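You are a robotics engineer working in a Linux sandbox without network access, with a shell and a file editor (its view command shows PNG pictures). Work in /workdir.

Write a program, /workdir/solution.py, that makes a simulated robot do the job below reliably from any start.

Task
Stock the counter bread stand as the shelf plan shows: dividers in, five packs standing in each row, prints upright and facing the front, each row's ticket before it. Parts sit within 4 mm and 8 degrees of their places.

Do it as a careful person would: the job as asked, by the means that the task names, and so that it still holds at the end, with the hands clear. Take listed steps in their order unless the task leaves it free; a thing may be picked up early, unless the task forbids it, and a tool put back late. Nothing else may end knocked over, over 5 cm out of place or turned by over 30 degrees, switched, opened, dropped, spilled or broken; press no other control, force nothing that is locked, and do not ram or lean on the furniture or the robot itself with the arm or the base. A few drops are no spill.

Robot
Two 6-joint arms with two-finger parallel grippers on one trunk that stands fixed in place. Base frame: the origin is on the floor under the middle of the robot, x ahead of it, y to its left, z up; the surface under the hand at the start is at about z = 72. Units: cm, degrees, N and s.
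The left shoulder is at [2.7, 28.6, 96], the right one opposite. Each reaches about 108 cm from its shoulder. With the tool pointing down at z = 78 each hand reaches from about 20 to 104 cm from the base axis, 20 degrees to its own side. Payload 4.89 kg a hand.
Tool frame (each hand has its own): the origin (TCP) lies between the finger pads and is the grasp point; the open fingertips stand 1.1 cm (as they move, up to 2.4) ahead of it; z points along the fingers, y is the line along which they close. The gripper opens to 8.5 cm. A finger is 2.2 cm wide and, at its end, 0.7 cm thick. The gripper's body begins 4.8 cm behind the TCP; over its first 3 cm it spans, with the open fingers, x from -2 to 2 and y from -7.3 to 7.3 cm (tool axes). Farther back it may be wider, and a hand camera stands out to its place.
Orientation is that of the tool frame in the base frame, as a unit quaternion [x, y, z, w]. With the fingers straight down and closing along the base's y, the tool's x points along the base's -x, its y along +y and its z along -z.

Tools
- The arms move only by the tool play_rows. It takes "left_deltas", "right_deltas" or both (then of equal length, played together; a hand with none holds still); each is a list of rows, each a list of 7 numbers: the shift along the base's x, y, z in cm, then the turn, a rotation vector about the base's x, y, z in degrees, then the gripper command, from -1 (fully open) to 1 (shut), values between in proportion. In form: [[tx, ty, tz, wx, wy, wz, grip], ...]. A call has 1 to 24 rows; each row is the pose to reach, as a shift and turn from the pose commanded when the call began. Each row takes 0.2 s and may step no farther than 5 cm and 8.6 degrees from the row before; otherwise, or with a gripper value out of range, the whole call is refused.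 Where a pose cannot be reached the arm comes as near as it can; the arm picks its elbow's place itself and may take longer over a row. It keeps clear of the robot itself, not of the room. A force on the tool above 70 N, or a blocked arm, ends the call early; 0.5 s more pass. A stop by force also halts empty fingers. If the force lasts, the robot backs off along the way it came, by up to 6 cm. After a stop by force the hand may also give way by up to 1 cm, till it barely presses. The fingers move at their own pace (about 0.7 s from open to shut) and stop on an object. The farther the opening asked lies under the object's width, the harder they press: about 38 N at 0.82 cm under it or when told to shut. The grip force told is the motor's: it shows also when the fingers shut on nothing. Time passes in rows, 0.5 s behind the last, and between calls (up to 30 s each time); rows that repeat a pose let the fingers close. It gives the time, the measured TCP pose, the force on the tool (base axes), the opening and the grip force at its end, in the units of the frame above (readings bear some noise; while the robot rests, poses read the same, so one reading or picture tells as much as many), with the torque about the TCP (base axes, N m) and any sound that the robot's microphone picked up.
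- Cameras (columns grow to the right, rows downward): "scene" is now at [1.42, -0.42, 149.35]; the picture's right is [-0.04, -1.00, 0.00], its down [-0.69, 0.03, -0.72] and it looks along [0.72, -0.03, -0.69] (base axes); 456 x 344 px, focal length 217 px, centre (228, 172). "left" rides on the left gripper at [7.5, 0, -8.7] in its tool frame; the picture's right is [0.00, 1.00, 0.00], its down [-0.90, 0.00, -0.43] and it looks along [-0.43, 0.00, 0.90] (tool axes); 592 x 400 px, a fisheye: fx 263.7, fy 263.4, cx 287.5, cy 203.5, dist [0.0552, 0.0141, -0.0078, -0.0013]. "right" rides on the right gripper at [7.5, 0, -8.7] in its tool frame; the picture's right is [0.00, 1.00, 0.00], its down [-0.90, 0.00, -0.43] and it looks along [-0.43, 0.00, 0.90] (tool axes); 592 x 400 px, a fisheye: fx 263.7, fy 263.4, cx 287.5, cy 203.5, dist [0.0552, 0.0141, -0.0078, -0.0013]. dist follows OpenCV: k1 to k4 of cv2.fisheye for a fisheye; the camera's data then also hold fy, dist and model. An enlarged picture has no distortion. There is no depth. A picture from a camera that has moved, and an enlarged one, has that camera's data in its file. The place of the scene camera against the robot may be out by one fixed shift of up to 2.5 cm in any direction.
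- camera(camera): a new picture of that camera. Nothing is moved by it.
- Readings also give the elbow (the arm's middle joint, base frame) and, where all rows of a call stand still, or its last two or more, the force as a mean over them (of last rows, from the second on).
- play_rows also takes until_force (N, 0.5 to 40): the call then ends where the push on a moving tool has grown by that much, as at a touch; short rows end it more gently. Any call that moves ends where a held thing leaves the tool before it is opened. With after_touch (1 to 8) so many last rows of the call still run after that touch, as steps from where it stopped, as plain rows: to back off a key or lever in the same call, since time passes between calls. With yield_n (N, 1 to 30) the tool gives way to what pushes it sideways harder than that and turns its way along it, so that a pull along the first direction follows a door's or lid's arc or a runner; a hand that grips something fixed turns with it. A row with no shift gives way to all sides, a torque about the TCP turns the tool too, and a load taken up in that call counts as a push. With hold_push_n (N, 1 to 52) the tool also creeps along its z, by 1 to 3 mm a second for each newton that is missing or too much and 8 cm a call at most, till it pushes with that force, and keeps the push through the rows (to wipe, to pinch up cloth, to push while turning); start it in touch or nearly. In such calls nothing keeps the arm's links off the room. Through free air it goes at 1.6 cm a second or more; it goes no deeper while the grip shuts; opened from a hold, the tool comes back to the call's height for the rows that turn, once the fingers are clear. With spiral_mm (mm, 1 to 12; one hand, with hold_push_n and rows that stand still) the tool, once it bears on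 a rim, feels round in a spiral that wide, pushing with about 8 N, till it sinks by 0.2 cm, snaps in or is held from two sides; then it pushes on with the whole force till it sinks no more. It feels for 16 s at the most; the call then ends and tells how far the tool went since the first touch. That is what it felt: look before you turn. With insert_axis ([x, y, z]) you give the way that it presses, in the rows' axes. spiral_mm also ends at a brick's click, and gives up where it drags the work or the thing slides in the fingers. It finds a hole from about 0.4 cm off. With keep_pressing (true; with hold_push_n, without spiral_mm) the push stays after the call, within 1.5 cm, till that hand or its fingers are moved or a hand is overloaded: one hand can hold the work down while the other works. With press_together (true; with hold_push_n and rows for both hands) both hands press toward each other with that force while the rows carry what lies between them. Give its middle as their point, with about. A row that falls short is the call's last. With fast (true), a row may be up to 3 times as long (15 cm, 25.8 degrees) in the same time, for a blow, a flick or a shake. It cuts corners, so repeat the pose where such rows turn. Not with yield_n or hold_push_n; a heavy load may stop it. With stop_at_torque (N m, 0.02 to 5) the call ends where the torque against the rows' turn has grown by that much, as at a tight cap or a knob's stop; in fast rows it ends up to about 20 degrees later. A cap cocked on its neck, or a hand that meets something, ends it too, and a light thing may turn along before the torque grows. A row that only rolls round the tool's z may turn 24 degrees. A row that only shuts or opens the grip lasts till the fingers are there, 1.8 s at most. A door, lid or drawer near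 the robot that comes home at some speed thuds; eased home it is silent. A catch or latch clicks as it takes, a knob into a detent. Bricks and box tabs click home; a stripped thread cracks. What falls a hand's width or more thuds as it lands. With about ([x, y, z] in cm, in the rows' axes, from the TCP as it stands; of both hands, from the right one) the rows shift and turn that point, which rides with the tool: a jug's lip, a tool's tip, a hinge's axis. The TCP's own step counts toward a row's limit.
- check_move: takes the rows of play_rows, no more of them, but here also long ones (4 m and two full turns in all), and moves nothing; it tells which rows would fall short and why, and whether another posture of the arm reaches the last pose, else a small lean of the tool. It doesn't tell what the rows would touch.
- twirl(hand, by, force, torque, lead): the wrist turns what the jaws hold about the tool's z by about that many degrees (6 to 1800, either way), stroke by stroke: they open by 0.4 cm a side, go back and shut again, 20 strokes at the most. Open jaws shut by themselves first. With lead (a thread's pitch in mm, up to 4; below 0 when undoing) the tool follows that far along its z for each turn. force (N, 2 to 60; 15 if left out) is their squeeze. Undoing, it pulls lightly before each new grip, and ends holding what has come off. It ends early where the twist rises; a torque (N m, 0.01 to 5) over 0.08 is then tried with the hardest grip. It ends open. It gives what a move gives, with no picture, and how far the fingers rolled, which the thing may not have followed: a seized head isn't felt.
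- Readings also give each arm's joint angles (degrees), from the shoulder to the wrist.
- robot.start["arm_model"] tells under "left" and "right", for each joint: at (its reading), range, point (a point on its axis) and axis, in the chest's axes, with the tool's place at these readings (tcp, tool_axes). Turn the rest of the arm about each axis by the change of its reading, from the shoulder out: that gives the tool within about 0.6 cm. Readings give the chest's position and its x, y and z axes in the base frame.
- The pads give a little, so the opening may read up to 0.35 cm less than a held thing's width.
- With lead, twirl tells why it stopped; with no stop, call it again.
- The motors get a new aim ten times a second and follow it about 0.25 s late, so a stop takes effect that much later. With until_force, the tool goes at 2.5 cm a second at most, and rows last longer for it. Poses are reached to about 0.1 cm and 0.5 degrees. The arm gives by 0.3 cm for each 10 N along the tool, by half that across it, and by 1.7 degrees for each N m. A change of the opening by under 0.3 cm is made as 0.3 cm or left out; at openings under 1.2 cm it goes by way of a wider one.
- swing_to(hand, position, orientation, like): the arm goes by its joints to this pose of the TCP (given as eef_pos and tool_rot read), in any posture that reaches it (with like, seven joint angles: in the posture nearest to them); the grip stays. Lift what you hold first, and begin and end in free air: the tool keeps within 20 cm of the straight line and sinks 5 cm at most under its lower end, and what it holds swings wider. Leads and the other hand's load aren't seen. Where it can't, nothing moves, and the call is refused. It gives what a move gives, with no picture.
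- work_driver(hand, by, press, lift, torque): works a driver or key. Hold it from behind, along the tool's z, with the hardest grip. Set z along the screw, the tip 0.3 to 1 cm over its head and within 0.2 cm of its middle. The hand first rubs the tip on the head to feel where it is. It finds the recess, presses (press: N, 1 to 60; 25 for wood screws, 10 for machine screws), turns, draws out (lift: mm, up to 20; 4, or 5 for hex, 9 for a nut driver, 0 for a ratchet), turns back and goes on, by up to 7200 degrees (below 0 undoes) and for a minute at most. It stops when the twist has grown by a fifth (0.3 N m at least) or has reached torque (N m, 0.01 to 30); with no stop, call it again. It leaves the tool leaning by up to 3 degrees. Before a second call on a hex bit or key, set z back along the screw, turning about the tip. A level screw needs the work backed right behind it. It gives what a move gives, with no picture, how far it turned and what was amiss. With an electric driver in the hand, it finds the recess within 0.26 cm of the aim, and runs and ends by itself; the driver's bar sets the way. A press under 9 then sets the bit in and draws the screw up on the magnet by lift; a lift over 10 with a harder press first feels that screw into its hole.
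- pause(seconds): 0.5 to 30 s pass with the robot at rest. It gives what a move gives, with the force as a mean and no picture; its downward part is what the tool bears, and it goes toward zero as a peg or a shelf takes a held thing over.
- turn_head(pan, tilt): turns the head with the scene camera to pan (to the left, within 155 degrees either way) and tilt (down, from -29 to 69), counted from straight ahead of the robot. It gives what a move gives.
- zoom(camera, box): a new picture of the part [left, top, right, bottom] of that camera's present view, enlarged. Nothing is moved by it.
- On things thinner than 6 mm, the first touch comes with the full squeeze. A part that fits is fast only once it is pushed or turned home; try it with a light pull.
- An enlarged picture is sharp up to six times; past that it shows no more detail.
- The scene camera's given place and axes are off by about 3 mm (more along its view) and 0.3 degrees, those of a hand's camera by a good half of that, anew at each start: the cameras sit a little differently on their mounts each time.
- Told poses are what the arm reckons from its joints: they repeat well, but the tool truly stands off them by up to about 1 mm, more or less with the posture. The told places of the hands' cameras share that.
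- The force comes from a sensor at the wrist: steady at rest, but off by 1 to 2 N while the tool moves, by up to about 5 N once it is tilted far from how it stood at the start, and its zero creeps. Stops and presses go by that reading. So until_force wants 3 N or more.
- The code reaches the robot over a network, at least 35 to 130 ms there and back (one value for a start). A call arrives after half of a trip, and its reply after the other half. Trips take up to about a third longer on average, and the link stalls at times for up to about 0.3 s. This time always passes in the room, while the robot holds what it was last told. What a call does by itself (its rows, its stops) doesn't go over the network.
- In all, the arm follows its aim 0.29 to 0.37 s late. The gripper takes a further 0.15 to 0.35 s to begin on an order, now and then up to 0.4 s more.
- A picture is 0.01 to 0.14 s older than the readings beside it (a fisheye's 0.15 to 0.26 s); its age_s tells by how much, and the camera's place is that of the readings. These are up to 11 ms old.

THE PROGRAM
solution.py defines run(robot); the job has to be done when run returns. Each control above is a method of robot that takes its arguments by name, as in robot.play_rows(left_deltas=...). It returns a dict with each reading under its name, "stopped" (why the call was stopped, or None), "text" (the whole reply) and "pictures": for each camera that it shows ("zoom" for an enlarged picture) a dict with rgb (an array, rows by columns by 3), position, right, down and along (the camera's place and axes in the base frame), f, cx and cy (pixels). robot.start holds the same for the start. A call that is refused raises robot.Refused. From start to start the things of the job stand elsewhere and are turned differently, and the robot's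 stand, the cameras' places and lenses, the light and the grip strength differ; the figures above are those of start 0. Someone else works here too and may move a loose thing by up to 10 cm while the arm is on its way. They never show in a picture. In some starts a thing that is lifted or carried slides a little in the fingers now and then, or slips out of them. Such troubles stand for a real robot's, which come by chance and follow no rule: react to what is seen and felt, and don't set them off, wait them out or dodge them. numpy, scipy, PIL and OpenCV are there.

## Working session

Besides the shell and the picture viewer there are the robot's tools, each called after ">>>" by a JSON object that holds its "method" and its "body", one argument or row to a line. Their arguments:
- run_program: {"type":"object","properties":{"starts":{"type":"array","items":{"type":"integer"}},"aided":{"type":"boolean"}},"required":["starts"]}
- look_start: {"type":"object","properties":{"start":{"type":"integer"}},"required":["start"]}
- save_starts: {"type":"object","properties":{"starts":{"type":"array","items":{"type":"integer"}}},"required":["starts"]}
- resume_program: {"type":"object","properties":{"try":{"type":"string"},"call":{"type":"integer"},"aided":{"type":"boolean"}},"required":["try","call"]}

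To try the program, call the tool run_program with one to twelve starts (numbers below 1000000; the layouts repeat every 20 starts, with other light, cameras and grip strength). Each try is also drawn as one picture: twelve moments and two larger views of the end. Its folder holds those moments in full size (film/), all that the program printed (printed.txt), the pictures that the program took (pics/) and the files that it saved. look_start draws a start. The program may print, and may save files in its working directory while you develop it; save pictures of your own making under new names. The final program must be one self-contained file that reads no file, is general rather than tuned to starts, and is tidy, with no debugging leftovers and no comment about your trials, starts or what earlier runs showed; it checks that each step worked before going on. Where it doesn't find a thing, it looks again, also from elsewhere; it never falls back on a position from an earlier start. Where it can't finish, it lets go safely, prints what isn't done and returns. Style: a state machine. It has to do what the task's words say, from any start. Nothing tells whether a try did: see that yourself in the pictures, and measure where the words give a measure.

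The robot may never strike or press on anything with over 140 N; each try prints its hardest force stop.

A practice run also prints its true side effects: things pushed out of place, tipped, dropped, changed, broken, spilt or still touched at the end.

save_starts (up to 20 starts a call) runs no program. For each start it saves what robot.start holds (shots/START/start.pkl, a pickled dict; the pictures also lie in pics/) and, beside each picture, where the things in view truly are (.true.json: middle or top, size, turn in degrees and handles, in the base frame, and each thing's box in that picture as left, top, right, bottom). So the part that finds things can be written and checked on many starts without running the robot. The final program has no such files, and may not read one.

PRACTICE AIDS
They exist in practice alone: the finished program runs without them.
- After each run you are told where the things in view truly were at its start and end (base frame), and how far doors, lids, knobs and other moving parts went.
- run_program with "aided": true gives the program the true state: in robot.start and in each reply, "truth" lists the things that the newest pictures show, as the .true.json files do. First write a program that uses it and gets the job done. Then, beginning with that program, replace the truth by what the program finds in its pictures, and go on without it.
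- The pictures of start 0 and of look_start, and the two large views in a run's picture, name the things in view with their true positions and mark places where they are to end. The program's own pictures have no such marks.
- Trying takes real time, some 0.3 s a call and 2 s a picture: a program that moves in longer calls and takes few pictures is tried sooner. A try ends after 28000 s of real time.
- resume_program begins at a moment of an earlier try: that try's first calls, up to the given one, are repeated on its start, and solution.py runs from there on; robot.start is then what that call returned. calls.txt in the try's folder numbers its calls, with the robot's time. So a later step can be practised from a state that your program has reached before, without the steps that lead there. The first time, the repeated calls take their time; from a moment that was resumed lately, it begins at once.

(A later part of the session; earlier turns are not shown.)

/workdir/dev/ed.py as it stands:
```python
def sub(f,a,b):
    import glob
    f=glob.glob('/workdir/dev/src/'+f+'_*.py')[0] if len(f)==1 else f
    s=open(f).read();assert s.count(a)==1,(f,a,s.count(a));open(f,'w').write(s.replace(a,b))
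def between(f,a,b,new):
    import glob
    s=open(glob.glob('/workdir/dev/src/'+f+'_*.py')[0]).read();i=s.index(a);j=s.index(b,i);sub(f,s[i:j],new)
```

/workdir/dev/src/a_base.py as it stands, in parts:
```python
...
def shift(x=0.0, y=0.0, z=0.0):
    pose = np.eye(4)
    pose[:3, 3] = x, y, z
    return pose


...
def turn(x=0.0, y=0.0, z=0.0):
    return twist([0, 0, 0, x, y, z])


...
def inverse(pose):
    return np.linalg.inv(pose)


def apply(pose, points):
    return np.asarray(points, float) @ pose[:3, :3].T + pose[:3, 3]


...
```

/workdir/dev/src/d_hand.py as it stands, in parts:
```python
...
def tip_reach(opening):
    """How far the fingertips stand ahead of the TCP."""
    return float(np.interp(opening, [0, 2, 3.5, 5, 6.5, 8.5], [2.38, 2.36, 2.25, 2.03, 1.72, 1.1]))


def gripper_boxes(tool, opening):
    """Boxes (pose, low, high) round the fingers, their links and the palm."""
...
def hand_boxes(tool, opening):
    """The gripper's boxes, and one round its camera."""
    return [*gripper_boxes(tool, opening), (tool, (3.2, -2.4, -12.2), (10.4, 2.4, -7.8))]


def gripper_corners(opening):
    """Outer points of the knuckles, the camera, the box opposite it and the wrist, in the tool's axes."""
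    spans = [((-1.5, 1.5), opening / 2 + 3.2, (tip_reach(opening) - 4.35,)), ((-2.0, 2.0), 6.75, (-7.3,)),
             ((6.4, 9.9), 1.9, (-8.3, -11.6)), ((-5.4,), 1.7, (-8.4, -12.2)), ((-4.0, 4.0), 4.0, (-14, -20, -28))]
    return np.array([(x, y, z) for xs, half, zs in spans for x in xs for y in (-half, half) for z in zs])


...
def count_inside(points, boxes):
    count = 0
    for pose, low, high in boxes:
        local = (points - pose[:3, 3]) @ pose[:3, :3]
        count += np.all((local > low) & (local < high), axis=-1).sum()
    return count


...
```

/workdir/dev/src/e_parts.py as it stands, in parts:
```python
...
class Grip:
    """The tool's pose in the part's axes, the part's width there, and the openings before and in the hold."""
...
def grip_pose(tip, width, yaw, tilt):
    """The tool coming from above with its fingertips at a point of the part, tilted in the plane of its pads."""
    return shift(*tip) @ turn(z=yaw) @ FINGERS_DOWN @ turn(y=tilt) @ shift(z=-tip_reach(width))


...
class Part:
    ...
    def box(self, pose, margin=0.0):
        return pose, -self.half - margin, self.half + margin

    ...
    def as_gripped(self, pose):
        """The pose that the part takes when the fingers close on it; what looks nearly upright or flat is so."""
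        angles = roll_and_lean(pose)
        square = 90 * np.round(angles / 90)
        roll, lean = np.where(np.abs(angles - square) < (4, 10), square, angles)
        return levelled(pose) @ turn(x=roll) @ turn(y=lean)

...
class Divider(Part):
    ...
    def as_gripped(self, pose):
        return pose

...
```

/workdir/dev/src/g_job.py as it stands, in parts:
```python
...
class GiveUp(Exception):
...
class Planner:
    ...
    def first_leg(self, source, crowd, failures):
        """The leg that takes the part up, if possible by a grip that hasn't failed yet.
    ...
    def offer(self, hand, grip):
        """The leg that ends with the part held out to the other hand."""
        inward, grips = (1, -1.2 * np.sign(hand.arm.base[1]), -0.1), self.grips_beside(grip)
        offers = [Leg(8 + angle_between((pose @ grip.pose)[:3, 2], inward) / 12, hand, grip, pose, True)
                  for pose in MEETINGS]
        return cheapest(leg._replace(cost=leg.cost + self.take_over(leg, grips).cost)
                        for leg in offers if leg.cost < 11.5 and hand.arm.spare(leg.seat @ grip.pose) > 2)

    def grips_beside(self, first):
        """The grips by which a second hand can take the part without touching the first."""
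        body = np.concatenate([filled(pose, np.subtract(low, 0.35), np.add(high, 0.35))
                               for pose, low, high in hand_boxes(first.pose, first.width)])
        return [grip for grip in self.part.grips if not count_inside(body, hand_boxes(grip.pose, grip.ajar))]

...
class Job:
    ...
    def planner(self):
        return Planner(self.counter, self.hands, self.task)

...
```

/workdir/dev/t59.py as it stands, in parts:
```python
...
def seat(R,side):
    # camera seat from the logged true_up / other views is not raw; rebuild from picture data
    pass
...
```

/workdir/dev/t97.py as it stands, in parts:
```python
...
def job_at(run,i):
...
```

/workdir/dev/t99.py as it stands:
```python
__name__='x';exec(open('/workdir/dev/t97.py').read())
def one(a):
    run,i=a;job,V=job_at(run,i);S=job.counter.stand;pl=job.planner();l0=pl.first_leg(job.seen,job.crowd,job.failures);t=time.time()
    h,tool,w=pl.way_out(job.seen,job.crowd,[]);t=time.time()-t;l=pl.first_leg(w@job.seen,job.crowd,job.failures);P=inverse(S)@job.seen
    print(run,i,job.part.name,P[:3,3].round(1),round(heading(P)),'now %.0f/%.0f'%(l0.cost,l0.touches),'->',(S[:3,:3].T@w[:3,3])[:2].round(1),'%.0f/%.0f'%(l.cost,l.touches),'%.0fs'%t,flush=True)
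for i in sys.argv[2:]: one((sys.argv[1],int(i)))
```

```bash
cd /workdir/dev; PYTHONPATH=. python - <<'E'
from ed import sub, between
between('e','    edge_grips = [Grip(turn(y=side) @ grip_pose((0, y, -1.2)','    least_share, least_evidence, leeway = 0.5','''    edge_grips = [Grip(turn(y=side) @ grip_pose((0, y, z), 6.9, yaw, tilt), 6.9, 8.2, 6.65, cost, soft=True)
                  for side in (-90, 90) for y in (-1.3, 1.3) for yaw in (-90, 90)
                  for z, tilt, cost in ((-1.2, 0, 0), (-1.2, -20, 0), (-1.2, 20, 0), (-0.6, 0, 3))]
''')
sub('g','''                inner = [part.box(moved, -0.15)]
                bumps += count_inside(crowd, inner) / 40 + count_inside(walls, inner) / 10
''','''                if overlap(walls, moved) > overlap(walls, source) + 40:
                    break
                bumps += overlap(crowd, moved) / 40 + overlap(walls, moved) / 10
''')
sub('g','''        part, least, best = self.part, np.inf, (None, None, None)
''','''        def overlap(points, pose):
            return count_inside(points, [part.box(pose, -0.15)])

        part, least, best = self.part, np.inf, (None, None, None)
''')
sub('g','''        if self.leg.cost == np.inf:
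            raise GiveUp(f"no hand can bring the {self.part.name} to its place")
''','''        if self.leg.cost == np.inf:
            if self.crowd is not None:
                raise GiveUp(f"no hand can bring the {self.part.name} to its place")
            self.last_seen = [poses.pop(0)[:3, 3]]
            return self.trace
''')
E
(python t99.py 062_start9 115 118 27 30 33 66 75; python t99.py 055_start5 57;  python t99.py 062_start5 35 60 66; python t99.py 062_start4 68 71) > /tmp/o1 & (python t99.py 062_start2 67 70 76; python t99.py 062_start3 20 29 77 133 142; python t99.py 062_start12 19 22 56 65) >/tmp/o2; wait; cat /tmp/o1 /tmp/o2
```

```text
062_start9 115 blue pack [-2.1  0.1  4.3] 1 now inf/0 -> [-3.  -0.1] 16/24 5s
062_start9 118 blue pack [-5.2  0.1  4.3] -1 now 16/24 -> [ 1.9 -0.6] 13/8 3s
062_start9 27 green pack [ 4.3 -0.3  4.3] 84 now 18/39 -> [-1.9  0.7] 18/38 8s
062_start9 30 green pack [ 2.3 -1.1  4.3] 86 now 18/38 -> [-0.8  0.6] 17/36 8s
062_start9 33 green pack [ 1.6 -0.5  4.3] 84 now 17/33 -> [-1.   0.1] 17/33 7s
062_start9 66 pink pack [4.1 1.3 4.2] 92 now inf/0 -> [-1.9 -0.6] inf/0 5s
062_start9 75 pink pack [-0.2 -0.6  4.2] 94 now 18/40 -> [0.8 0.6] inf/0 7s
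055_start5 57 pink pack [ -4.7 -12.3   4.4] 0 now 16/24 -> [1.  0.3] 13/3 2s
062_start5 35 green pack [-2.4  0.1  4.2] 179 now 11/0 -> [ 0.9 -0.5] 11/0 4s
062_start5 60 pink pack [-0.5  0.3  4.2] -110 now 20/31 -> [ 2.  -0.2] 20/29 6s
062_start5 66 pink pack [-2.  -0.3  4.1] -111 now 22/36 -> [2.7 1.2] inf/0 7s
062_start4 68 pink pack [  1.2 -12.6   4.2] 4 now inf/0 -> [-1.  -0.1] 12/1 7s
062_start4 71 pink pack [ -0.2 -12.5   4.4] 3 now 12/0 -> [-1.   0.2] 12/0 3s
062_start2 67 pink pack [3.8 0.3 4.5] 84 now inf/0 -> [-2.3 -1.9] 15/21 5s
062_start2 70 pink pack [1.8 0.5 4.2] 87 now inf/0 -> [-0.5 -0.8] inf/0 6s
062_start2 76 pink pack [ 0.8 -1.5  4.5] 85 now 16/22 -> [1.  0.2] 15/20 8s
062_start3 20 green pack [  3.7 -13.    4.4] -90 now 17/22 -> [-1.9 -0.5] 16/10 6s
062_start3 29 green pack [  1.9 -12.4   4. ] -90 now 20/39 -> [-0. -1.] 18/24 10s
062_start3 77 pink pack [-18.5  -3.9   1.6] 14 now 21/59 -> [ 0.2 16. ] 12/0 25s
062_start3 133 blue pack [-13.   -2.8   3.4] -4 now inf/0 -> [-2.7 -1.3] 14/0 6s
062_start3 142 blue pack [-18.5  -4.    1.6] 6 now 15/8 -> [-0.8  0.6] 14/2 9s
062_start12 19 green pack [5.4 0.  4.1] 6 now inf/0 -> [-3.  -0.3] 12/0 4s
062_start12 22 green pack [ 2.9 -0.1  4.2] 5 now 12/0 -> [-0.9 -0.3] 11/0 3s
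062_start12 56 pink pack [-4.4  0.5  5.3] 42 now 12/5 -> [ 1.7 -1.1] 11/0 9s
062_start12 65 pink pack [-3.8  0.1  4.8] 53 now 22/51 -> [ 2.8 -1.1] 11/0 7s
```

```bash
cd /workdir/dev; cat > t109.py <<'E'
__name__='x';exec(open('/workdir/dev/t97.py').read())
run,i=sys.argv[1],int(sys.argv[2]);job,V=job_at(run,i);S=job.counter.stand;pl=job.planner();part=job.part
P=shift(*(S[:3,:3]@[float(sys.argv[3]),float(sys.argv[4]),0]))@job.seen;P=part.as_gripped(P);print((inverse(S)@P)[:3,3],[t.seat[:2,3] for t in job.counter.placed[2:] if abs(t.seat[1,3]-(inverse(S)@P)[1,3])<5])
for k,g in enumerate(part.edge_grips):
    tool=P@g.pose
    if tool[2,2]>0: continue
    c=gripper_corners(g.width+part.let_go);hit=[(c[j].round(1).tolist(),m) for j in range(len(c)) for m,b in enumerate(pl.obstacles) if count_inside(apply(tool,c[j]),[b])]
    print(k,(inverse(S)@tool)[:3,3],[int(count_inside(job.crowd,[b])) for b in hand_boxes(tool,g.ajar)],hit[:2])
E
python t109.py 062_start9 33 -1 0.4; python t109.py 062_start9 75 0 0.5;  python t109.py 062_start9 115 -2 0
```

```text
[ 0.55 -0.14  4.3 ] []
0 [ 1.84 -0.27  4.7 ] [0, 0, 0, 0, 0, 0, 0, 0] []
1 [ 1.3  -0.22  4.6 ] [0, 15, 0, 0, 18, 0, 0, 0] []
2 [ 2.39 -0.32  4.6 ] [0, 18, 0, 0, 18, 0, 0, 0] [([-1.5, 6.9, -2.9], 10)]
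3 [ 1.84 -0.27  5.3 ] [0, 0, 0, 0, 0, 0, 0, 0] []
4 [ 1.84 -0.27  4.7 ] [0, 0, 0, 0, 0, 0, 0, 0] []
5 [ 2.39 -0.32  4.6 ] [0, 18, 0, 0, 18, 0, 0, 0] [([1.5, -6.9, -2.9], 10)]
6 [ 1.3  -0.22  4.6 ] [0, 18, 0, 0, 15, 0, 0, 0] []
7 [ 1.84 -0.27  5.3 ] [0, 0, 0, 0, 0, 0, 0, 0] []
8 [-0.74 -0.02  4.7 ] [0, 0, 0, 0, 0, 0, 0, 0] []
9 [-1.29  0.03  4.6 ] [0, 18, 0, 0, 18, 0, 0, 0] []
10 [-0.2  -0.07  4.6 ] [0, 15, 0, 0, 18, 0, 0, 0] []
11 [-0.74 -0.02  5.3 ] [0, 0, 0, 0, 0, 0, 0, 0] []
12 [-0.74 -0.02  4.7 ] [0, 0, 0, 0, 0, 0, 0, 0] []
13 [-0.2  -0.07  4.6 ] [0, 18, 0, 0, 15, 0, 0, 0] []
14 [-1.29  0.03  4.6 ] [0, 18, 0, 0, 18, 0, 0, 0] []
15 [-0.74 -0.02  5.3 ] [0, 0, 0, 0, 0, 0, 0, 0] []
[-0.25 -0.1   4.2 ] []
0 [ 1.05 -0.01  4.6 ] [0, 2, 0, 0, 0, 0, 0, 0] [([-1.5, 6.9, -2.9], 14), ([1.5, 6.9, -2.9], 15)]
1 [ 0.51 -0.05  4.5 ] [0, 21, 0, 0, 21, 0, 0, 0] [([-1.5, 6.9, -2.9], 14)]
2 [1.59 0.03 4.5 ] [0, 25, 0, 0, 21, 0, 0, 0] [([-1.5, 6.9, -2.9], 14), ([1.5, 6.9, -2.9], 14)]
3 [ 1.05 -0.01  5.2 ] [0, 0, 0, 0, 0, 0, 0, 0] [([-1.5, 6.9, -2.9], 14), ([1.5, 6.9, -2.9], 15)]
4 [ 1.05 -0.01  4.6 ] [0, 0, 0, 0, 2, 0, 0, 0] [([-1.5, -6.9, -2.9], 15), ([1.5, -6.9, -2.9], 14)]
5 [1.59 0.03 4.5 ] [0, 21, 0, 0, 25, 0, 0, 0] [([-1.5, -6.9, -2.9], 14), ([1.5, -6.9, -2.9], 14)]
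6 [ 0.51 -0.05  4.5 ] [0, 21, 0, 0, 21, 0, 0, 0] [([1.5, -6.9, -2.9], 14)]
7 [ 1.05 -0.01  5.2 ] [0, 0, 0, 0, 0, 0, 0, 0] [([-1.5, -6.9, -2.9], 15), ([1.5, -6.9, -2.9], 14)]
8 [-1.54 -0.18  4.6 ] [0, 0, 0, 0, 0, 0, 0, 0] [([-1.5, 6.9, -2.9], 15)]
9 [-2.09 -0.22  4.5 ] [0, 21, 0, 0, 21, 0, 0, 0] []
10 [-1.   -0.15  4.5 ] [0, 23, 0, 0, 21, 0, 0, 0] [([-1.5, 6.9, -2.9], 14)]
11 [-1.54 -0.18  5.2 ] [0, 0, 0, 0, 0, 0, 0, 0] [([-1.5, 6.9, -2.9], 15)]
12 [-1.54 -0.18  4.6 ] [0, 0, 0, 0, 0, 0, 0, 0] [([1.5, -6.9, -2.9], 15)]
13 [-1.   -0.15  4.5 ] [0, 21, 0, 0, 23, 0, 0, 0] [([1.5, -6.9, -2.9], 14)]
14 [-2.09 -0.22  4.5 ] [0, 21, 0, 0, 21, 0, 0, 0] []
15 [-1.54 -0.18  5.2 ] [0, 0, 0, 0, 0, 0, 0, 0] [([1.5, -6.9, -2.9], 15)]
[-4.11  0.09  4.27] [array([8.78, 0.  ]), array([5.13, 0.  ])]
16 [-4.07 -1.21  4.66] [0, 0, 0, 60, 0, 0, 0, 0] []
17 [-4.09 -0.66  4.57] [0, 0, 0, 56, 0, 0, 0, 18] [([9.9, -1.9, -8.3], 16), ([9.9, 1.9, -8.3], 15)]
18 [-4.06 -1.75  4.57] [0, 0, 0, 56, 0, 0, 0, 0] []
19 [-4.07 -1.21  5.26] [0, 0, 0, 40, 0, 0, 0, 0] []
20 [-4.07 -1.21  4.66] [60, 0, 0, 0, 0, 0, 0, 0] []
21 [-4.06 -1.75  4.57] [56, 0, 0, 0, 0, 0, 0, 20] [([9.9, -1.9, -8.3], 20), ([9.9, 1.9, -8.3], 21)]
22 [-4.09 -0.66  4.57] [56, 0, 0, 0, 0, 0, 0, 0] []
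23 [-4.07 -1.21  5.26] [40, 0, 0, 0, 0, 0, 0, 0] []
24 [-4.14  1.39  4.66] [0, 0, 0, 48, 0, 0, 0, 0] []
25 [-4.15  1.94  4.57] [0, 0, 0, 60, 0, 0, 0, 17] [([9.9, -1.9, -8.3], 16), ([9.9, 1.9, -8.3], 15)]
26 [-4.13  0.85  4.57] [0, 0, 0, 60, 0, 0, 0, 0] []
27 [-4.14  1.39  5.26] [0, 0, 0, 32, 0, 0, 0, 0] []
28 [-4.14  1.39  4.66] [48, 0, 0, 0, 0, 0, 0, 0] []
29 [-4.13  0.85  4.57] [60, 0, 0, 0, 0, 0, 0, 16] [([9.9, -1.9, -8.3], 20), ([9.9, 1.9, -8.3], 21)]
30 [-4.15  1.94  4.57] [60, 0, 0, 0, 0, 0, 0, 0] []
31 [-4.14  1.39  5.26] [32, 0, 0, 0, 0, 0, 0, 0] []
```

```bash
cd /workdir/dev; cat >> t109.py <<'E'
    jaws=(tool, (-1.2, -g.width / 2, -3), (1.2, g.width / 2, tip_reach(g.width) - 1))
    print('      ',[int(count_inside(job.crowd,[b])) for b in [jaws]+gripper_boxes(tool,g.width)],[round(pl.offer(h,g).cost,1) for h in job.hands],len(pl.grips_beside(g)))
    if k%16>6: break
l=pl.first_leg(P,job.crowd,job.failures);print(l.cost,l.touches)
E
python t109.py 062_start9 33 -1 0.4
```

```text
[ 0.55 -0.14  4.3 ] []
0 [ 1.84 -0.27  4.7 ] [0, 0, 0, 0, 0, 0, 0, 0] []
       [0, 0, 18, 0, 0, 21, 0, 0] [inf, inf] 0
1 [ 1.3  -0.22  4.6 ] [0, 15, 0, 0, 18, 0, 0, 0] []
       [0, 0, 33, 0, 0, 33, 0, 0] [inf, inf] 0
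2 [ 2.39 -0.32  4.6 ] [0, 18, 0, 0, 18, 0, 0, 0] [([-1.5, 6.9, -2.9], 10)]
       [0, 0, 15, 0, 0, 33, 0, 0] [np.float64(14.9), np.float64(10.2)] 6
3 [ 1.84 -0.27  5.3 ] [0, 0, 0, 0, 0, 0, 0, 0] []
       [0, 0, 0, 0, 0, 0, 0, 0] [inf, inf] 0
4 [ 1.84 -0.27  4.7 ] [0, 0, 0, 0, 0, 0, 0, 0] []
       [0, 0, 21, 0, 0, 18, 0, 0] [inf, inf] 0
5 [ 2.39 -0.32  4.6 ] [0, 18, 0, 0, 18, 0, 0, 0] [([1.5, -6.9, -2.9], 10)]
       [0, 0, 33, 0, 0, 15, 0, 0] [np.float64(14.9), np.float64(10.2)] 6
6 [ 1.3  -0.22  4.6 ] [0, 18, 0, 0, 15, 0, 0, 0] []
       [0, 0, 33, 0, 0, 33, 0, 0] [inf, inf] 0
7 [ 1.84 -0.27  5.3 ] [0, 0, 0, 0, 0, 0, 0, 0] []
       [0, 0, 0, 0, 0, 0, 0, 0] [inf, inf] 0
19.304035002611858 47.0
```

```bash
cd /workdir/dev; cat > t110.py <<'E'
__name__='x';exec(open('/workdir/dev/t97.py').read())
job,V=job_at('062_start9',33);pl=job.planner()
for z in (-1.2,-0.6):
  for y in (1.3,1.8,2.3):
    for tilt in (0,7,12,20):
        g=Grip(turn(y=-90) @ grip_pose((0, -y, z), 6.9, -90, tilt), 6.9, 8.2, 6.65, 0, soft=True)
        print(z,y,tilt,[job.part.grips.index(x) for x in pl.grips_beside(g)],[round(float(pl.offer(h,g).cost),1) for h in job.hands])
E
python t110.py; grep -n "^BUN\|^FILM\|^BAND" -A3 src/b_shapes.py
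```

```text
-1.2 1.3 0 [] [inf, inf]
-1.2 1.3 7 [] [inf, inf]
-1.2 1.3 12 [5, 7, 15, 17] [14.7, 10.6]
-1.2 1.3 20 [3, 5, 7, 13, 15, 17] [14.9, 10.2]
-1.2 1.8 0 [] [inf, inf]
-1.2 1.8 7 [5, 7, 15, 17] [14.3, 10.3]
-1.2 1.8 12 [3, 5, 7, 13, 15, 17] [14.5, 10.3]
-1.2 1.8 20 [1, 3, 5, 7, 11, 13, 15, 17] [11.1, 9.7]
-1.2 2.3 0 [] [inf, inf]
-1.2 2.3 7 [3, 5, 7, 13, 15, 17] [14.1, 10.0]
-1.2 2.3 12 [1, 3, 5, 7, 11, 13, 15, 17] [10.9, 10.1]
-1.2 2.3 20 [1, 3, 5, 7, 11, 13, 15, 17] [11.1, 9.7]
-0.6 1.3 0 [] [inf, inf]
-0.6 1.3 7 [5, 7, 15, 17] [14.3, 10.3]
-0.6 1.3 12 [5, 7, 15, 17] [14.7, 10.6]
-0.6 1.3 20 [3, 5, 7, 13, 15, 17] [14.9, 10.2]
-0.6 1.8 0 [7, 17] [14.3, 10.7]
-0.6 1.8 7 [5, 7, 15, 17] [14.3, 10.3]
-0.6 1.8 12 [3, 5, 7, 13, 15, 17] [14.5, 10.3]
-0.6 1.8 20 [1, 3, 5, 7, 11, 13, 15, 17] [11.1, 9.7]
-0.6 2.3 0 [5, 7, 15, 17] [13.7, 10.3]
-0.6 2.3 7 [3, 5, 7, 13, 15, 17] [14.1, 10.0]
-0.6 2.3 12 [1, 3, 5, 7, 11, 13, 15, 17] [10.9, 10.1]
-0.6 2.3 20 [1, 3, 5, 7, 11, 13, 15, 17] [11.1, 9.7]
118:BAND = hull([(0.9, 1.54, 2.82), (2.35, 1.57, 3.13), (3.67, 1.26, 3.06)], np.linspace(-90, 90, 11), 0.78)
119:BUN = hull([(y, 1.29 * size, 2.69 * size) for y, size in zip(
120-    (-4.0, -3.8, -3.3, -2.47, 0.1, 2.65, 3.5, 3.97, 4.17), (0.02, 0.6, 0.82, 0.96, 1, 0.96, 0.82, 0.6, 0.02))],
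121-    np.linspace(0, 360, 17), 0.66)
122:FILM = hull([(y, 1.6 * depth, 3.1) for y, depth in zip(
123-    (-4.4, -3.3, -1.7, 0, 1.7, 3.3, 4.4), (0.45, 0.85, 1, 1, 1, 0.85, 0.45))], np.linspace(0, 360, 17), 0.78)
124-LABEL = hull([(y, 1.55, 3.0) for y in np.linspace(-3.3, 3.3, 5)], np.linspace(157, 236, 5), 0.78)
125-SEAMS = [face for y in (-5.5, 4.5) for z in (-3, -1.5, 0, 1.5) for face in cuboid((-0.1, y, z), (0.1, y + 1, z + 1.5))]
```

```bash
cd /workdir/dev && ls && ls bak && cat b.sh && wc -l src/*.py && diff -r bak/src062 src
```

```text
all.png
b.sh
bak
c.py
dump.py
e.sh
e1.py
e10.py
e11.py
e12.py
e13.py
e14.py
e15.py
e2.py
e3.py
e4.py
e5.py
e6.py
e7.py
e8.py
e9.py
ed.py
ends.py
ep.py
f.sh
g.py
h.py
k.py
kin.py
last.py
lib0.py
m.png
mk.sh
mont.py
p.py
q.py
r.sh
s.py
seq.py
slips.py
src
summ.py
t1.py
t10.py
t100.py
t101.py
t102.py
t103.py
t104.py
t105.py
t106.py
t107.py
t108.py
t109.py
t11.py
t110.py
t12.py
t13.py
t14.py
t15.py
t16.py
t17.py
t18.py
t19.py
t2.py
t20.py
t21.py
t22.py
t23.py
t24.py
t25.py
t26.py
t27.py
t28.py
t29.py
t3.py
t30.py
t31.py
t32.py
t33.py
t34.py
t35.py
t36.py
t37.py
t38.py
t39.py
t4.py
t40.py
t41.py
t42.py
t43.py
t44.py
t45.py
t46.py
t47.py
t48.py
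t49.py
t5.py
t50.py
t51.py
t52.py
t53.py
t54.py
t55.py
t56.py
t57.py
t58.py
t59.py
t6.py
t60.py
t61.py
t62.py
t63.py
t64.py
t65.py
t66.py
t67.py
t68.py
t69.py
t7.py
t70.py
t71.py
t72.py
t73.py
t74.py
t75.py
t8.py
t80.py
t81.py
t82.py
t83.py
t84.py
t9.py
t90.py
t91.py
t92.py
t93.py
t94.py
t95.py
t96.py
t97.py
t98.py
t99.py
tri.py
v.py
w.py
x1.py
x10.py
x11.py
x12.py
x13.py
x14.py
x15.py
x2.py
x3.py
x4.py
x5.py
x6.py
x7.py
x8.py
x9.py
x_base.py
x_drop.py
z_log.py
final043.py
src020
src025
src026
src029
src032
src033
src036
src036b
src039
src042
src043
src054
src055
src062
#!/bin/bash
cd /workdir/dev
if [ "$1" = final ]; then cat src/*.py | grep -v '^ *note(' > ../solution.py; else cat src/*.py z_log.py "$@" > ../solution.py; fi
python -m pyflakes ../solution.py 2>/dev/null; python -c "import ast;ast.parse(open('/workdir/solution.py').read())"; wc -l ../solution.py
    93 src/a_base.py
   153 src/b_shapes.py
   327 src/c_vision.py
   246 src/d_hand.py
   312 src/e_parts.py
    94 src/f_cameras.py
   806 src/g_job.py
  2031 total
diff -r bak/src062/e_parts.py src/e_parts.py
170,171c170,172
<     edge_grips = [Grip(turn(y=side) @ grip_pose((0, y, -1.2), 6.9, yaw, tilt), 6.9, 8.2, 6.65, soft=True)
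<                   for side in (-90, 90) for y in (-1.3, 1.3) for yaw in (-90, 90) for tilt in (0, -20, 20)]
---
>     edge_grips = [Grip(turn(y=side) @ grip_pose((0, y, z), 6.9, yaw, tilt), 6.9, 8.2, 6.65, cost, soft=True)
>                   for side in (-90, 90) for y in (-1.3, 1.3) for yaw in (-90, 90)
>                   for z, tilt, cost in ((-1.2, 0, 0), (-1.2, -20, 0), (-1.2, 20, 0), (-0.6, 0, 3))]
diff -r bak/src062/g_job.py src/g_job.py
165c165,166
<             pinched = count_inside(crowd, gripper_boxes(tool, grip.width))
---
>             jaws = (tool, (-1.2, -grip.width / 2, -3), (1.2, grip.width / 2, tip_reach(grip.width) - 1))
>             pinched = count_inside(crowd, [jaws, *gripper_boxes(tool, grip.width)])
174,175c175,179
<         It shuns the spots to which the part was to be dragged before."""
<         part, ways = self.part, [(np.inf, None, None, None)]
---
>         The more spots have been tried in vain, the more it seeks room, and the less it minds the distance."""
>         def overlap(points, pose):
>             return count_inside(points, [part.box(pose, -0.15)])
> 
>         part, least, best = self.part, np.inf, (None, None, None)
178,179c182,183
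<         walls = walls[walls[:, 2] > source[2, 3] - 0.5]
<         for angle in range(0, 360, 30):
---
>         walls, crowd = walls[walls[:, 2] > source[2, 3] - 0.5], crowd[crowd[:, 2] > source[2, 3] - top]
>         for angle in range(0, 360, 15):
184c188
<             for distance in (1, 2, 3, 5, 8, 12) if holds else ():
---
>             for distance in (1, 2, 3, 5, 8, 12, 16) if holds else ():
187,193c191,202
<                 bumps += count_inside(crowd, [part.box(moved)]) / 40 + count_inside(walls, [part.box(moved)]) / 10
<                 bumps += 5 * sum(np.linalg.norm(moved[:3, 3] - other) < 1 for other in tried)
<                 leg = self.first_leg(moved, crowd, collections.Counter())
<                 cost = min(leg.cost + leg.touches / 2, 35) + part.cramped(moved, crowd) / 150
<                 cost += holds[hand, grip] + distance / 2 + bumps + max(EDGE_X + 7 - moved[0, 3], 0)
<                 ways.append((cost, hand, spot @ grip.pose, way))
<         return min(ways, key=lambda way: way[0])[1:]
---
>                 if overlap(walls, moved) > overlap(walls, source) + 40:
>                     break
>                 bumps += overlap(crowd, moved) / 40 + overlap(walls, moved) / 10
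>                 cost = holds[hand, grip] + distance / 2 + bumps + max(EDGE_X + 7 - moved[0, 3], 0)
>                 cost += 5 * sum(np.linalg.norm(moved[:3, 3] - other) < 1.5 for other in tried)
>                 if cost < least:
>                     leg = self.first_leg(moved, crowd, collections.Counter())
>                     tightness = leg.touches / 2 + part.cramped(moved, crowd) / 120 + 15 * (leg.cost == np.inf)
>                     cost += min(leg.cost, 20) + (1 + len(tried)) * tightness
>                 if cost < least:
>                     least, best = cost, (hand, spot @ grip.pose, way)
>         return best
336,337c345,349
<         """Points in the things that stand round a part."""
<         kinds, view = dict.fromkeys(task.part for task in self.todo), views[len(views) // 2]
---
>         """Points in the things that stand round a part; the hard, thin ones count several times."""
>         def gap(points):
>             return (np.abs(apply(inverse(pose), points)) - self.part.half).max(1)
> 
>         counter, kinds, view = self.counter, dict.fromkeys(task.part for task in self.todo), views[len(views) // 2]
340,343c352,356
<         fixed = [filled(*box) for box in self.counter.obstacles()]
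<         points = np.concatenate([woodwork(views, pose[:3, 3]), *bodies, *fixed])
<         beyond = np.abs(apply(inverse(pose), points)) - self.part.half
<         return points[(beyond.max(1) > 0) & (beyond.max(1) < 15)]
---
>         bodies += [part.body(counter.stand @ seat) for part, seat in counter.placed]
>         points = np.concatenate([woodwork(views, pose[:3, 3]), *bodies])
>         hard = counter.plan_boxes() + 2 * counter.stand_boxes() + 2 * counter.part_boxes()[:2]
>         points = np.concatenate([points[gap(points) > 0], *(filled(*box) for box in hard)])
>         return points[gap(points) < 22]
492c505,508
<             raise GiveUp(f"no hand can bring the {self.part.name} to its place")
---
>             if self.crowd is not None:
>                 raise GiveUp(f"no hand can bring the {self.part.name} to its place")
>             self.last_seen = [poses.pop(0)[:3, 3]]
>             return self.trace
```

```bash
cd /workdir/dev && cat src/a*.py src/b*.py
```

```text
"""Stocks the counter bread stand: dividers, then packs, then tickets.

Lengths are in cm and angles in degrees; a pose is a 4 x 4 matrix in the base frame.
The axes of the stand and of every part: x to its back, y to its left, z to its top.
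"""
import collections
import dataclasses
import functools
import itertools

import cv2
import numpy as np
from scipy import ndimage
from scipy.spatial.transform import Rotation

TABLE_Z = 72.0
EDGE_X = 48.0
UP = np.array([0.0, 0.0, 1.0])


# ---------------------------------------------------------------- poses

def shift(x=0.0, y=0.0, z=0.0):
    pose = np.eye(4)
    pose[:3, 3] = x, y, z
    return pose


def twist(vector):
    """The pose made of a shift (first three numbers) and a rotation vector (last three)."""
    pose = shift(*vector[:3])
    pose[:3, :3] = cv2.Rodrigues(np.radians(np.asarray(vector[3:], float)))[0]
    return pose


def untwist(pose):
    return np.concatenate([pose[:3, 3], Rotation.from_matrix(pose[:3, :3]).as_rotvec(degrees=True)])


def turn(x=0.0, y=0.0, z=0.0):
    return twist([0, 0, 0, x, y, z])


def frame(x_axis, z_axis, origin=(0, 0, 0)):
    """The pose with this z axis, and with its x axis as near to the given one as can be."""
    z_axis = unit(z_axis)
    y_axis = unit(np.cross(z_axis, x_axis))
    pose = shift(*origin)
    pose[:3, :3] = np.column_stack([np.cross(y_axis, z_axis), y_axis, z_axis])
    return pose


def unit(vector):
    vector = np.asarray(vector, float)
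    return vector / np.maximum(np.linalg.norm(vector, axis=-1, keepdims=True), 1e-9)


def inverse(pose):
    return np.linalg.inv(pose)


def apply(pose, points):
    return np.asarray(points, float) @ pose[:3, :3].T + pose[:3, 3]


def heading(pose):
    """The turn about the vertical, taken from the pose's y axis."""
    return np.degrees(np.arctan2(-pose[0, 1], pose[1, 1]))


def levelled(pose):
    return shift(*pose[:3, 3]) @ turn(z=heading(pose))


def angle_between(first, second):
    return np.degrees(np.arccos(np.clip(unit(first) @ unit(second), -1, 1)))


def roll_and_lean(pose):
    """The turns about x and then about y that take the levelled pose to this one."""
    return np.degrees([np.arcsin(np.clip(pose[2, 1], -1, 1)), np.arctan2(-pose[2, 0], pose[2, 2])])


def apart(first, second):
    """Distance and angle between two poses."""
    between = untwist(inverse(first) @ second)
    return np.linalg.norm(between[:3]), np.linalg.norm(between[3:])


def near(first, second, distance, angle):
    return bool(np.all(np.array(apart(first, second)) < (distance, angle)))


# ---------------------------------------------------------------- what the things look like

def tint(paint, colour):
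    """How much each pixel of a white-balanced picture looks like the paint: about 1 on it, under 0.5 off it."""
    if isinstance(paint, tuple):
        return np.max([tint(each, colour) for each in paint], axis=0)
    red, green, blue = cv2.split(colour)
    level = colour.max(2) + 0.25
    if paint == "green":
        amount = np.minimum(green - red, 2 * (green - blue)) / level / 0.40
    elif paint == "blue":
        amount = np.min([blue - red, 2 * (blue - green), 3 * (green - red)], axis=0) / level / 0.46 - 0.35
    elif paint == "pink":
        amount = np.minimum(red - green, 3 * (blue - green)) / level / 0.46
    elif paint == "yellow":
        amount = np.minimum(red - blue, green - blue - 4 * (red - green)) / level / 0.5
    elif paint == "wood":
        amount = np.min([red - blue, 3 * (red - green), 3 * (green - blue)], axis=0) / level / 0.36
    elif paint == "crust":
        amount = np.min([red - blue, 2 * (red - green), 4 * (green - blue + 0.1)], axis=0) / level / 0.22
    elif paint == "slate":
        amount = 2 * np.log((blue + 0.05) / (red + 0.05)) - np.log(red + 0.3)
    elif paint == "white":
        amount = 2 * colour.min(2) - 0.4
    elif paint == "dark":
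        return -1.3 * np.log(red + 0.1)
    else:
        amount = cv2.morphologyEx(colour.min(2), cv2.MORPH_TOPHAT, np.ones((17, 17), np.uint8)) / 0.1
        amount = np.minimum(amount, 3 - 25 * np.ptp(colour, axis=2) / level)
    if paint in COLOURS:
        amount = cv2.morphologyEx(amount, cv2.MORPH_CLOSE, cv2.getStructuringElement(cv2.MORPH_ELLIPSE, (9, 9)))
    return np.clip(amount, -0.2, 1.1)


# A tone is log(red / green), log(green / blue), log(green). Each paint has a usual tone and a spread round it.
TONES = {
    "green": ((-0.69, 0.48, -0.3), (0.13, 0.09, 0.3)), "green seam": ((-0.15, 0.31, -0.3), (0.04, 0.09, 0.3)),
    "blue": ((-0.69, -0.57, -0.67), (0.15, 0.08, 0.3)), "blue seam": ((-0.13, -0.19, -0.5), (0.05, 0.06, 0.25)),
    "pink": ((0.81, -0.38, -0.6), (0.11, 0.07, 0.3)), "pink seam": ((0.23, -0.08, -0.35), (0.04, 0.04, 0.3)),
    "green bun": ((0.25, 0.54, -0.2), (0.09, 0.15, 0.24)), "label": ((0, 0, -0.05), (0.05, 0.06, 0.25)),
    "blue bun": ((0.13, 0.3, -0.14), (0.03, 0.05, 0.16)), "film": ((0.03, 0.06, -0.55), (0.05, 0.09, 0.35)),
    "pink bun": ((0.27, 0.22, -0.3), (0.08, 0.11, 0.27)), "yellow": ((0, 0.9, -0.15), (0.05, 0.25, 0.35)),
}


class Shape:
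    """Flat faces in one paint, each with its corners counter-clockwise as seen from outside.

    An edge is looked for at so many points at least, however short it appears."""

    def __init__(self, paint, *face_lists, points=1):
        self.paint, self.points = paint, points
        self.faces = [np.array(face, float) for faces in face_lists for face in faces]
        self.middles = np.array([face.mean(0) for face in self.faces])
        self.areas = np.array([np.cross(face, np.roll(face, -1, 0)).sum(0) / 2 for face in self.faces])
        self.starts = np.concatenate(self.faces)
        self.ends = np.concatenate([np.roll(face, -1, 0) for face in self.faces])
        self.owners = np.repeat(np.arange(len(self.faces)), [len(face) for face in self.faces])
        edges = list(zip(map(tuple, self.starts.round(3)), map(tuple, self.ends.round(3))))
        owner_of = dict(zip(edges, self.owners))
        self.neighbours = np.array([owner_of.get((end, start), -1) for start, end in edges])

    def facing(self, eye):
        return np.sum(self.areas * (eye - self.middles), axis=1) > 0

    def contour(self, eye):
        """Starts and ends of the edges that have a visible face on one side only."""
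        facing = np.append(self.facing(eye), False)
        chosen = facing[self.owners] & ~facing[self.neighbours]
        return self.starts[chosen], self.ends[chosen]


def prism(section, right, left):
    """The faces of a convex (x, z) section that is drawn out along y."""
    near, far = (np.array([(x, y, z) for x, z in section], float) for y in (right, left))
    middle = (near.mean(0) + far.mean(0)) / 2
    faces = [near, far] + [np.array([near[i - 1], near[i], far[i], far[i - 1]]) for i in range(len(near))]
    return [face if np.cross(face[1] - face[0], face[2] - face[1]) @ (face[0] - middle) > 0 else face[::-1]
            for face in faces]


def strip(path, right, left):
    """The faces of an (x, z) path, going up and back, that is drawn out along y."""
    return [[(x0, left, z0), (x0, right, z0), (x1, right, z1), (x1, left, z1)]
            for (x0, z0), (x1, z1) in zip(path, path[1:])]


def cuboid(low, high):
    return prism([(low[0], low[2]), (high[0], low[2]), (high[0], high[2]), (low[0], high[2])], low[1], high[1])


def plate(right, left, bottom, top, x=0.0):
    """One upright face that looks to the front."""
    return strip([(x, bottom), (x, top)], right, left)


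def tiles(across, upward, x):
    """An upright face, cut into tiles at the given y and z, that looks away from the origin."""
    return [face[::-1] if x > 0 else face for sides in zip(across, across[1:]) for ends in zip(upward, upward[1:])
            for face in plate(*sides, *ends, x)]


def hull(rings, angles, roundness):
    """Faces between oval rings (y, depth, height) that lie round the y axis; angle 0 is at the front."""
    out, up = (np.sign(wave) * np.abs(wave.round(6)) ** roundness
               for wave in (np.cos(np.radians(angles)), np.sin(np.radians(angles))))
    loops = [np.column_stack([-depth * out, y + 0.06 * out, height * up]) for y, depth, height in rings]
    return [[left[i], right[i], right[i + 1], left[i + 1]]
            for right, left in zip(loops, loops[1:]) for i in range(len(angles) - 1)]


def uncovered(faces, cover, gap):
    """Those of the faces that lie at least so far from all faces of the cover."""
    middles = np.mean(cover, axis=1)
    return [face for face in faces if np.linalg.norm(middles - np.mean(face, axis=0), axis=1).min() > gap]


BAND = hull([(0.9, 1.54, 2.82), (2.35, 1.57, 3.13), (3.67, 1.26, 3.06)], np.linspace(-90, 90, 11), 0.78)
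BUN = hull([(y, 1.29 * size, 2.69 * size) for y, size in zip(
    (-4.0, -3.8, -3.3, -2.47, 0.1, 2.65, 3.5, 3.97, 4.17), (0.02, 0.6, 0.82, 0.96, 1, 0.96, 0.82, 0.6, 0.02))],
    np.linspace(0, 360, 17), 0.66)
FILM = hull([(y, 1.6 * depth, 3.1) for y, depth in zip(
    (-4.4, -3.3, -1.7, 0, 1.7, 3.3, 4.4), (0.45, 0.85, 1, 1, 1, 0.85, 0.45))], np.linspace(0, 360, 17), 0.78)
LABEL = hull([(y, 1.55, 3.0) for y in np.linspace(-3.3, 3.3, 5)], np.linspace(157, 236, 5), 0.78)
SEAMS = [face for y in (-5.5, 4.5) for z in (-3, -1.5, 0, 1.5) for face in cuboid((-0.1, y, z), (0.1, y + 1, z + 1.5))]
COLOURS = ("green", "blue", "pink")
ROW_Y = (12.6, 0.0, -12.6)
SLOT_Y = (6.3, -6.3)
STAND_BOXES = [
    ((-13.02, -19.05, 0), (13.0, 19.05, 0.78)),
    ((-9.35, -19.05, 0), (13.0, 19.05, 2.4)),
    ((-9.3, -19.05, 0), (-8.68, 19.05, 4.58)),
    ((-8.65, 18.75, 0), (13.0, 19.07, 6.75)),
    ((-8.65, -19.07, 0), (13.0, -18.75, 6.75)),
    ((11.16, -18.75, 0), (13.0, 18.75, 8.0)),
    ((12.75, -19.07, 0), (13.0, 19.07, 8.0)),
    *(((-12.72, y - 3.2, 0), (-11.6, y + 3.2, 1.83)) for y in ROW_Y),
]
SIDE_BOXES = [((-14, y - 0.5, 0), (14, y + 0.5, 8.2)) for y in (-19, 19)]
STAND = Shape("slate", *(cuboid(*box) for box in STAND_BOXES))
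SLOTS = Shape("dark", *(strip(path, y - 0.24, y + 0.24) for y in SLOT_Y
                        for path in ([(9.69, 2.4), (11.16, 8.0), (12.75, 8.0)], [(-9.2, 4.5), (-8.68, 4.5)])))
PLAN_LEAN = turn(y=29.5)
PLAN_BOX = ((-1.2, -22.2, -1), (15.0, 22.2, 31.5))
PLAN_COLUMNS = (15.4, 7.1, -1.2)
PLAN = [Shape("yellow", *(plate(y - 2.08, y + 2.08, 4.03, 5.93) for y in PLAN_COLUMNS)),
        Shape("slate", plate(-5.5, 19.7, 3.15, 25.05))]
PAD = [(-1.1, -2.65), (1.1, -2.65), (1.1, 0.9), (0.9, 1.1), (-0.9, 1.1), (-1.1, 0.9)]
OPEN_PADS = Shape("dark", prism(PAD, 4.26, 6), prism(PAD, -6, -4.26))
FINGER_BACKS = [(np.eye(4), low, high) for low, high in (
    ((-3, 4.8, -5), (3, 9, 2)), ((-3, -9, -5), (3, -4.8, 2)), ((-1.3, -9, -2.7), (0, 9, -2.3)))]
```

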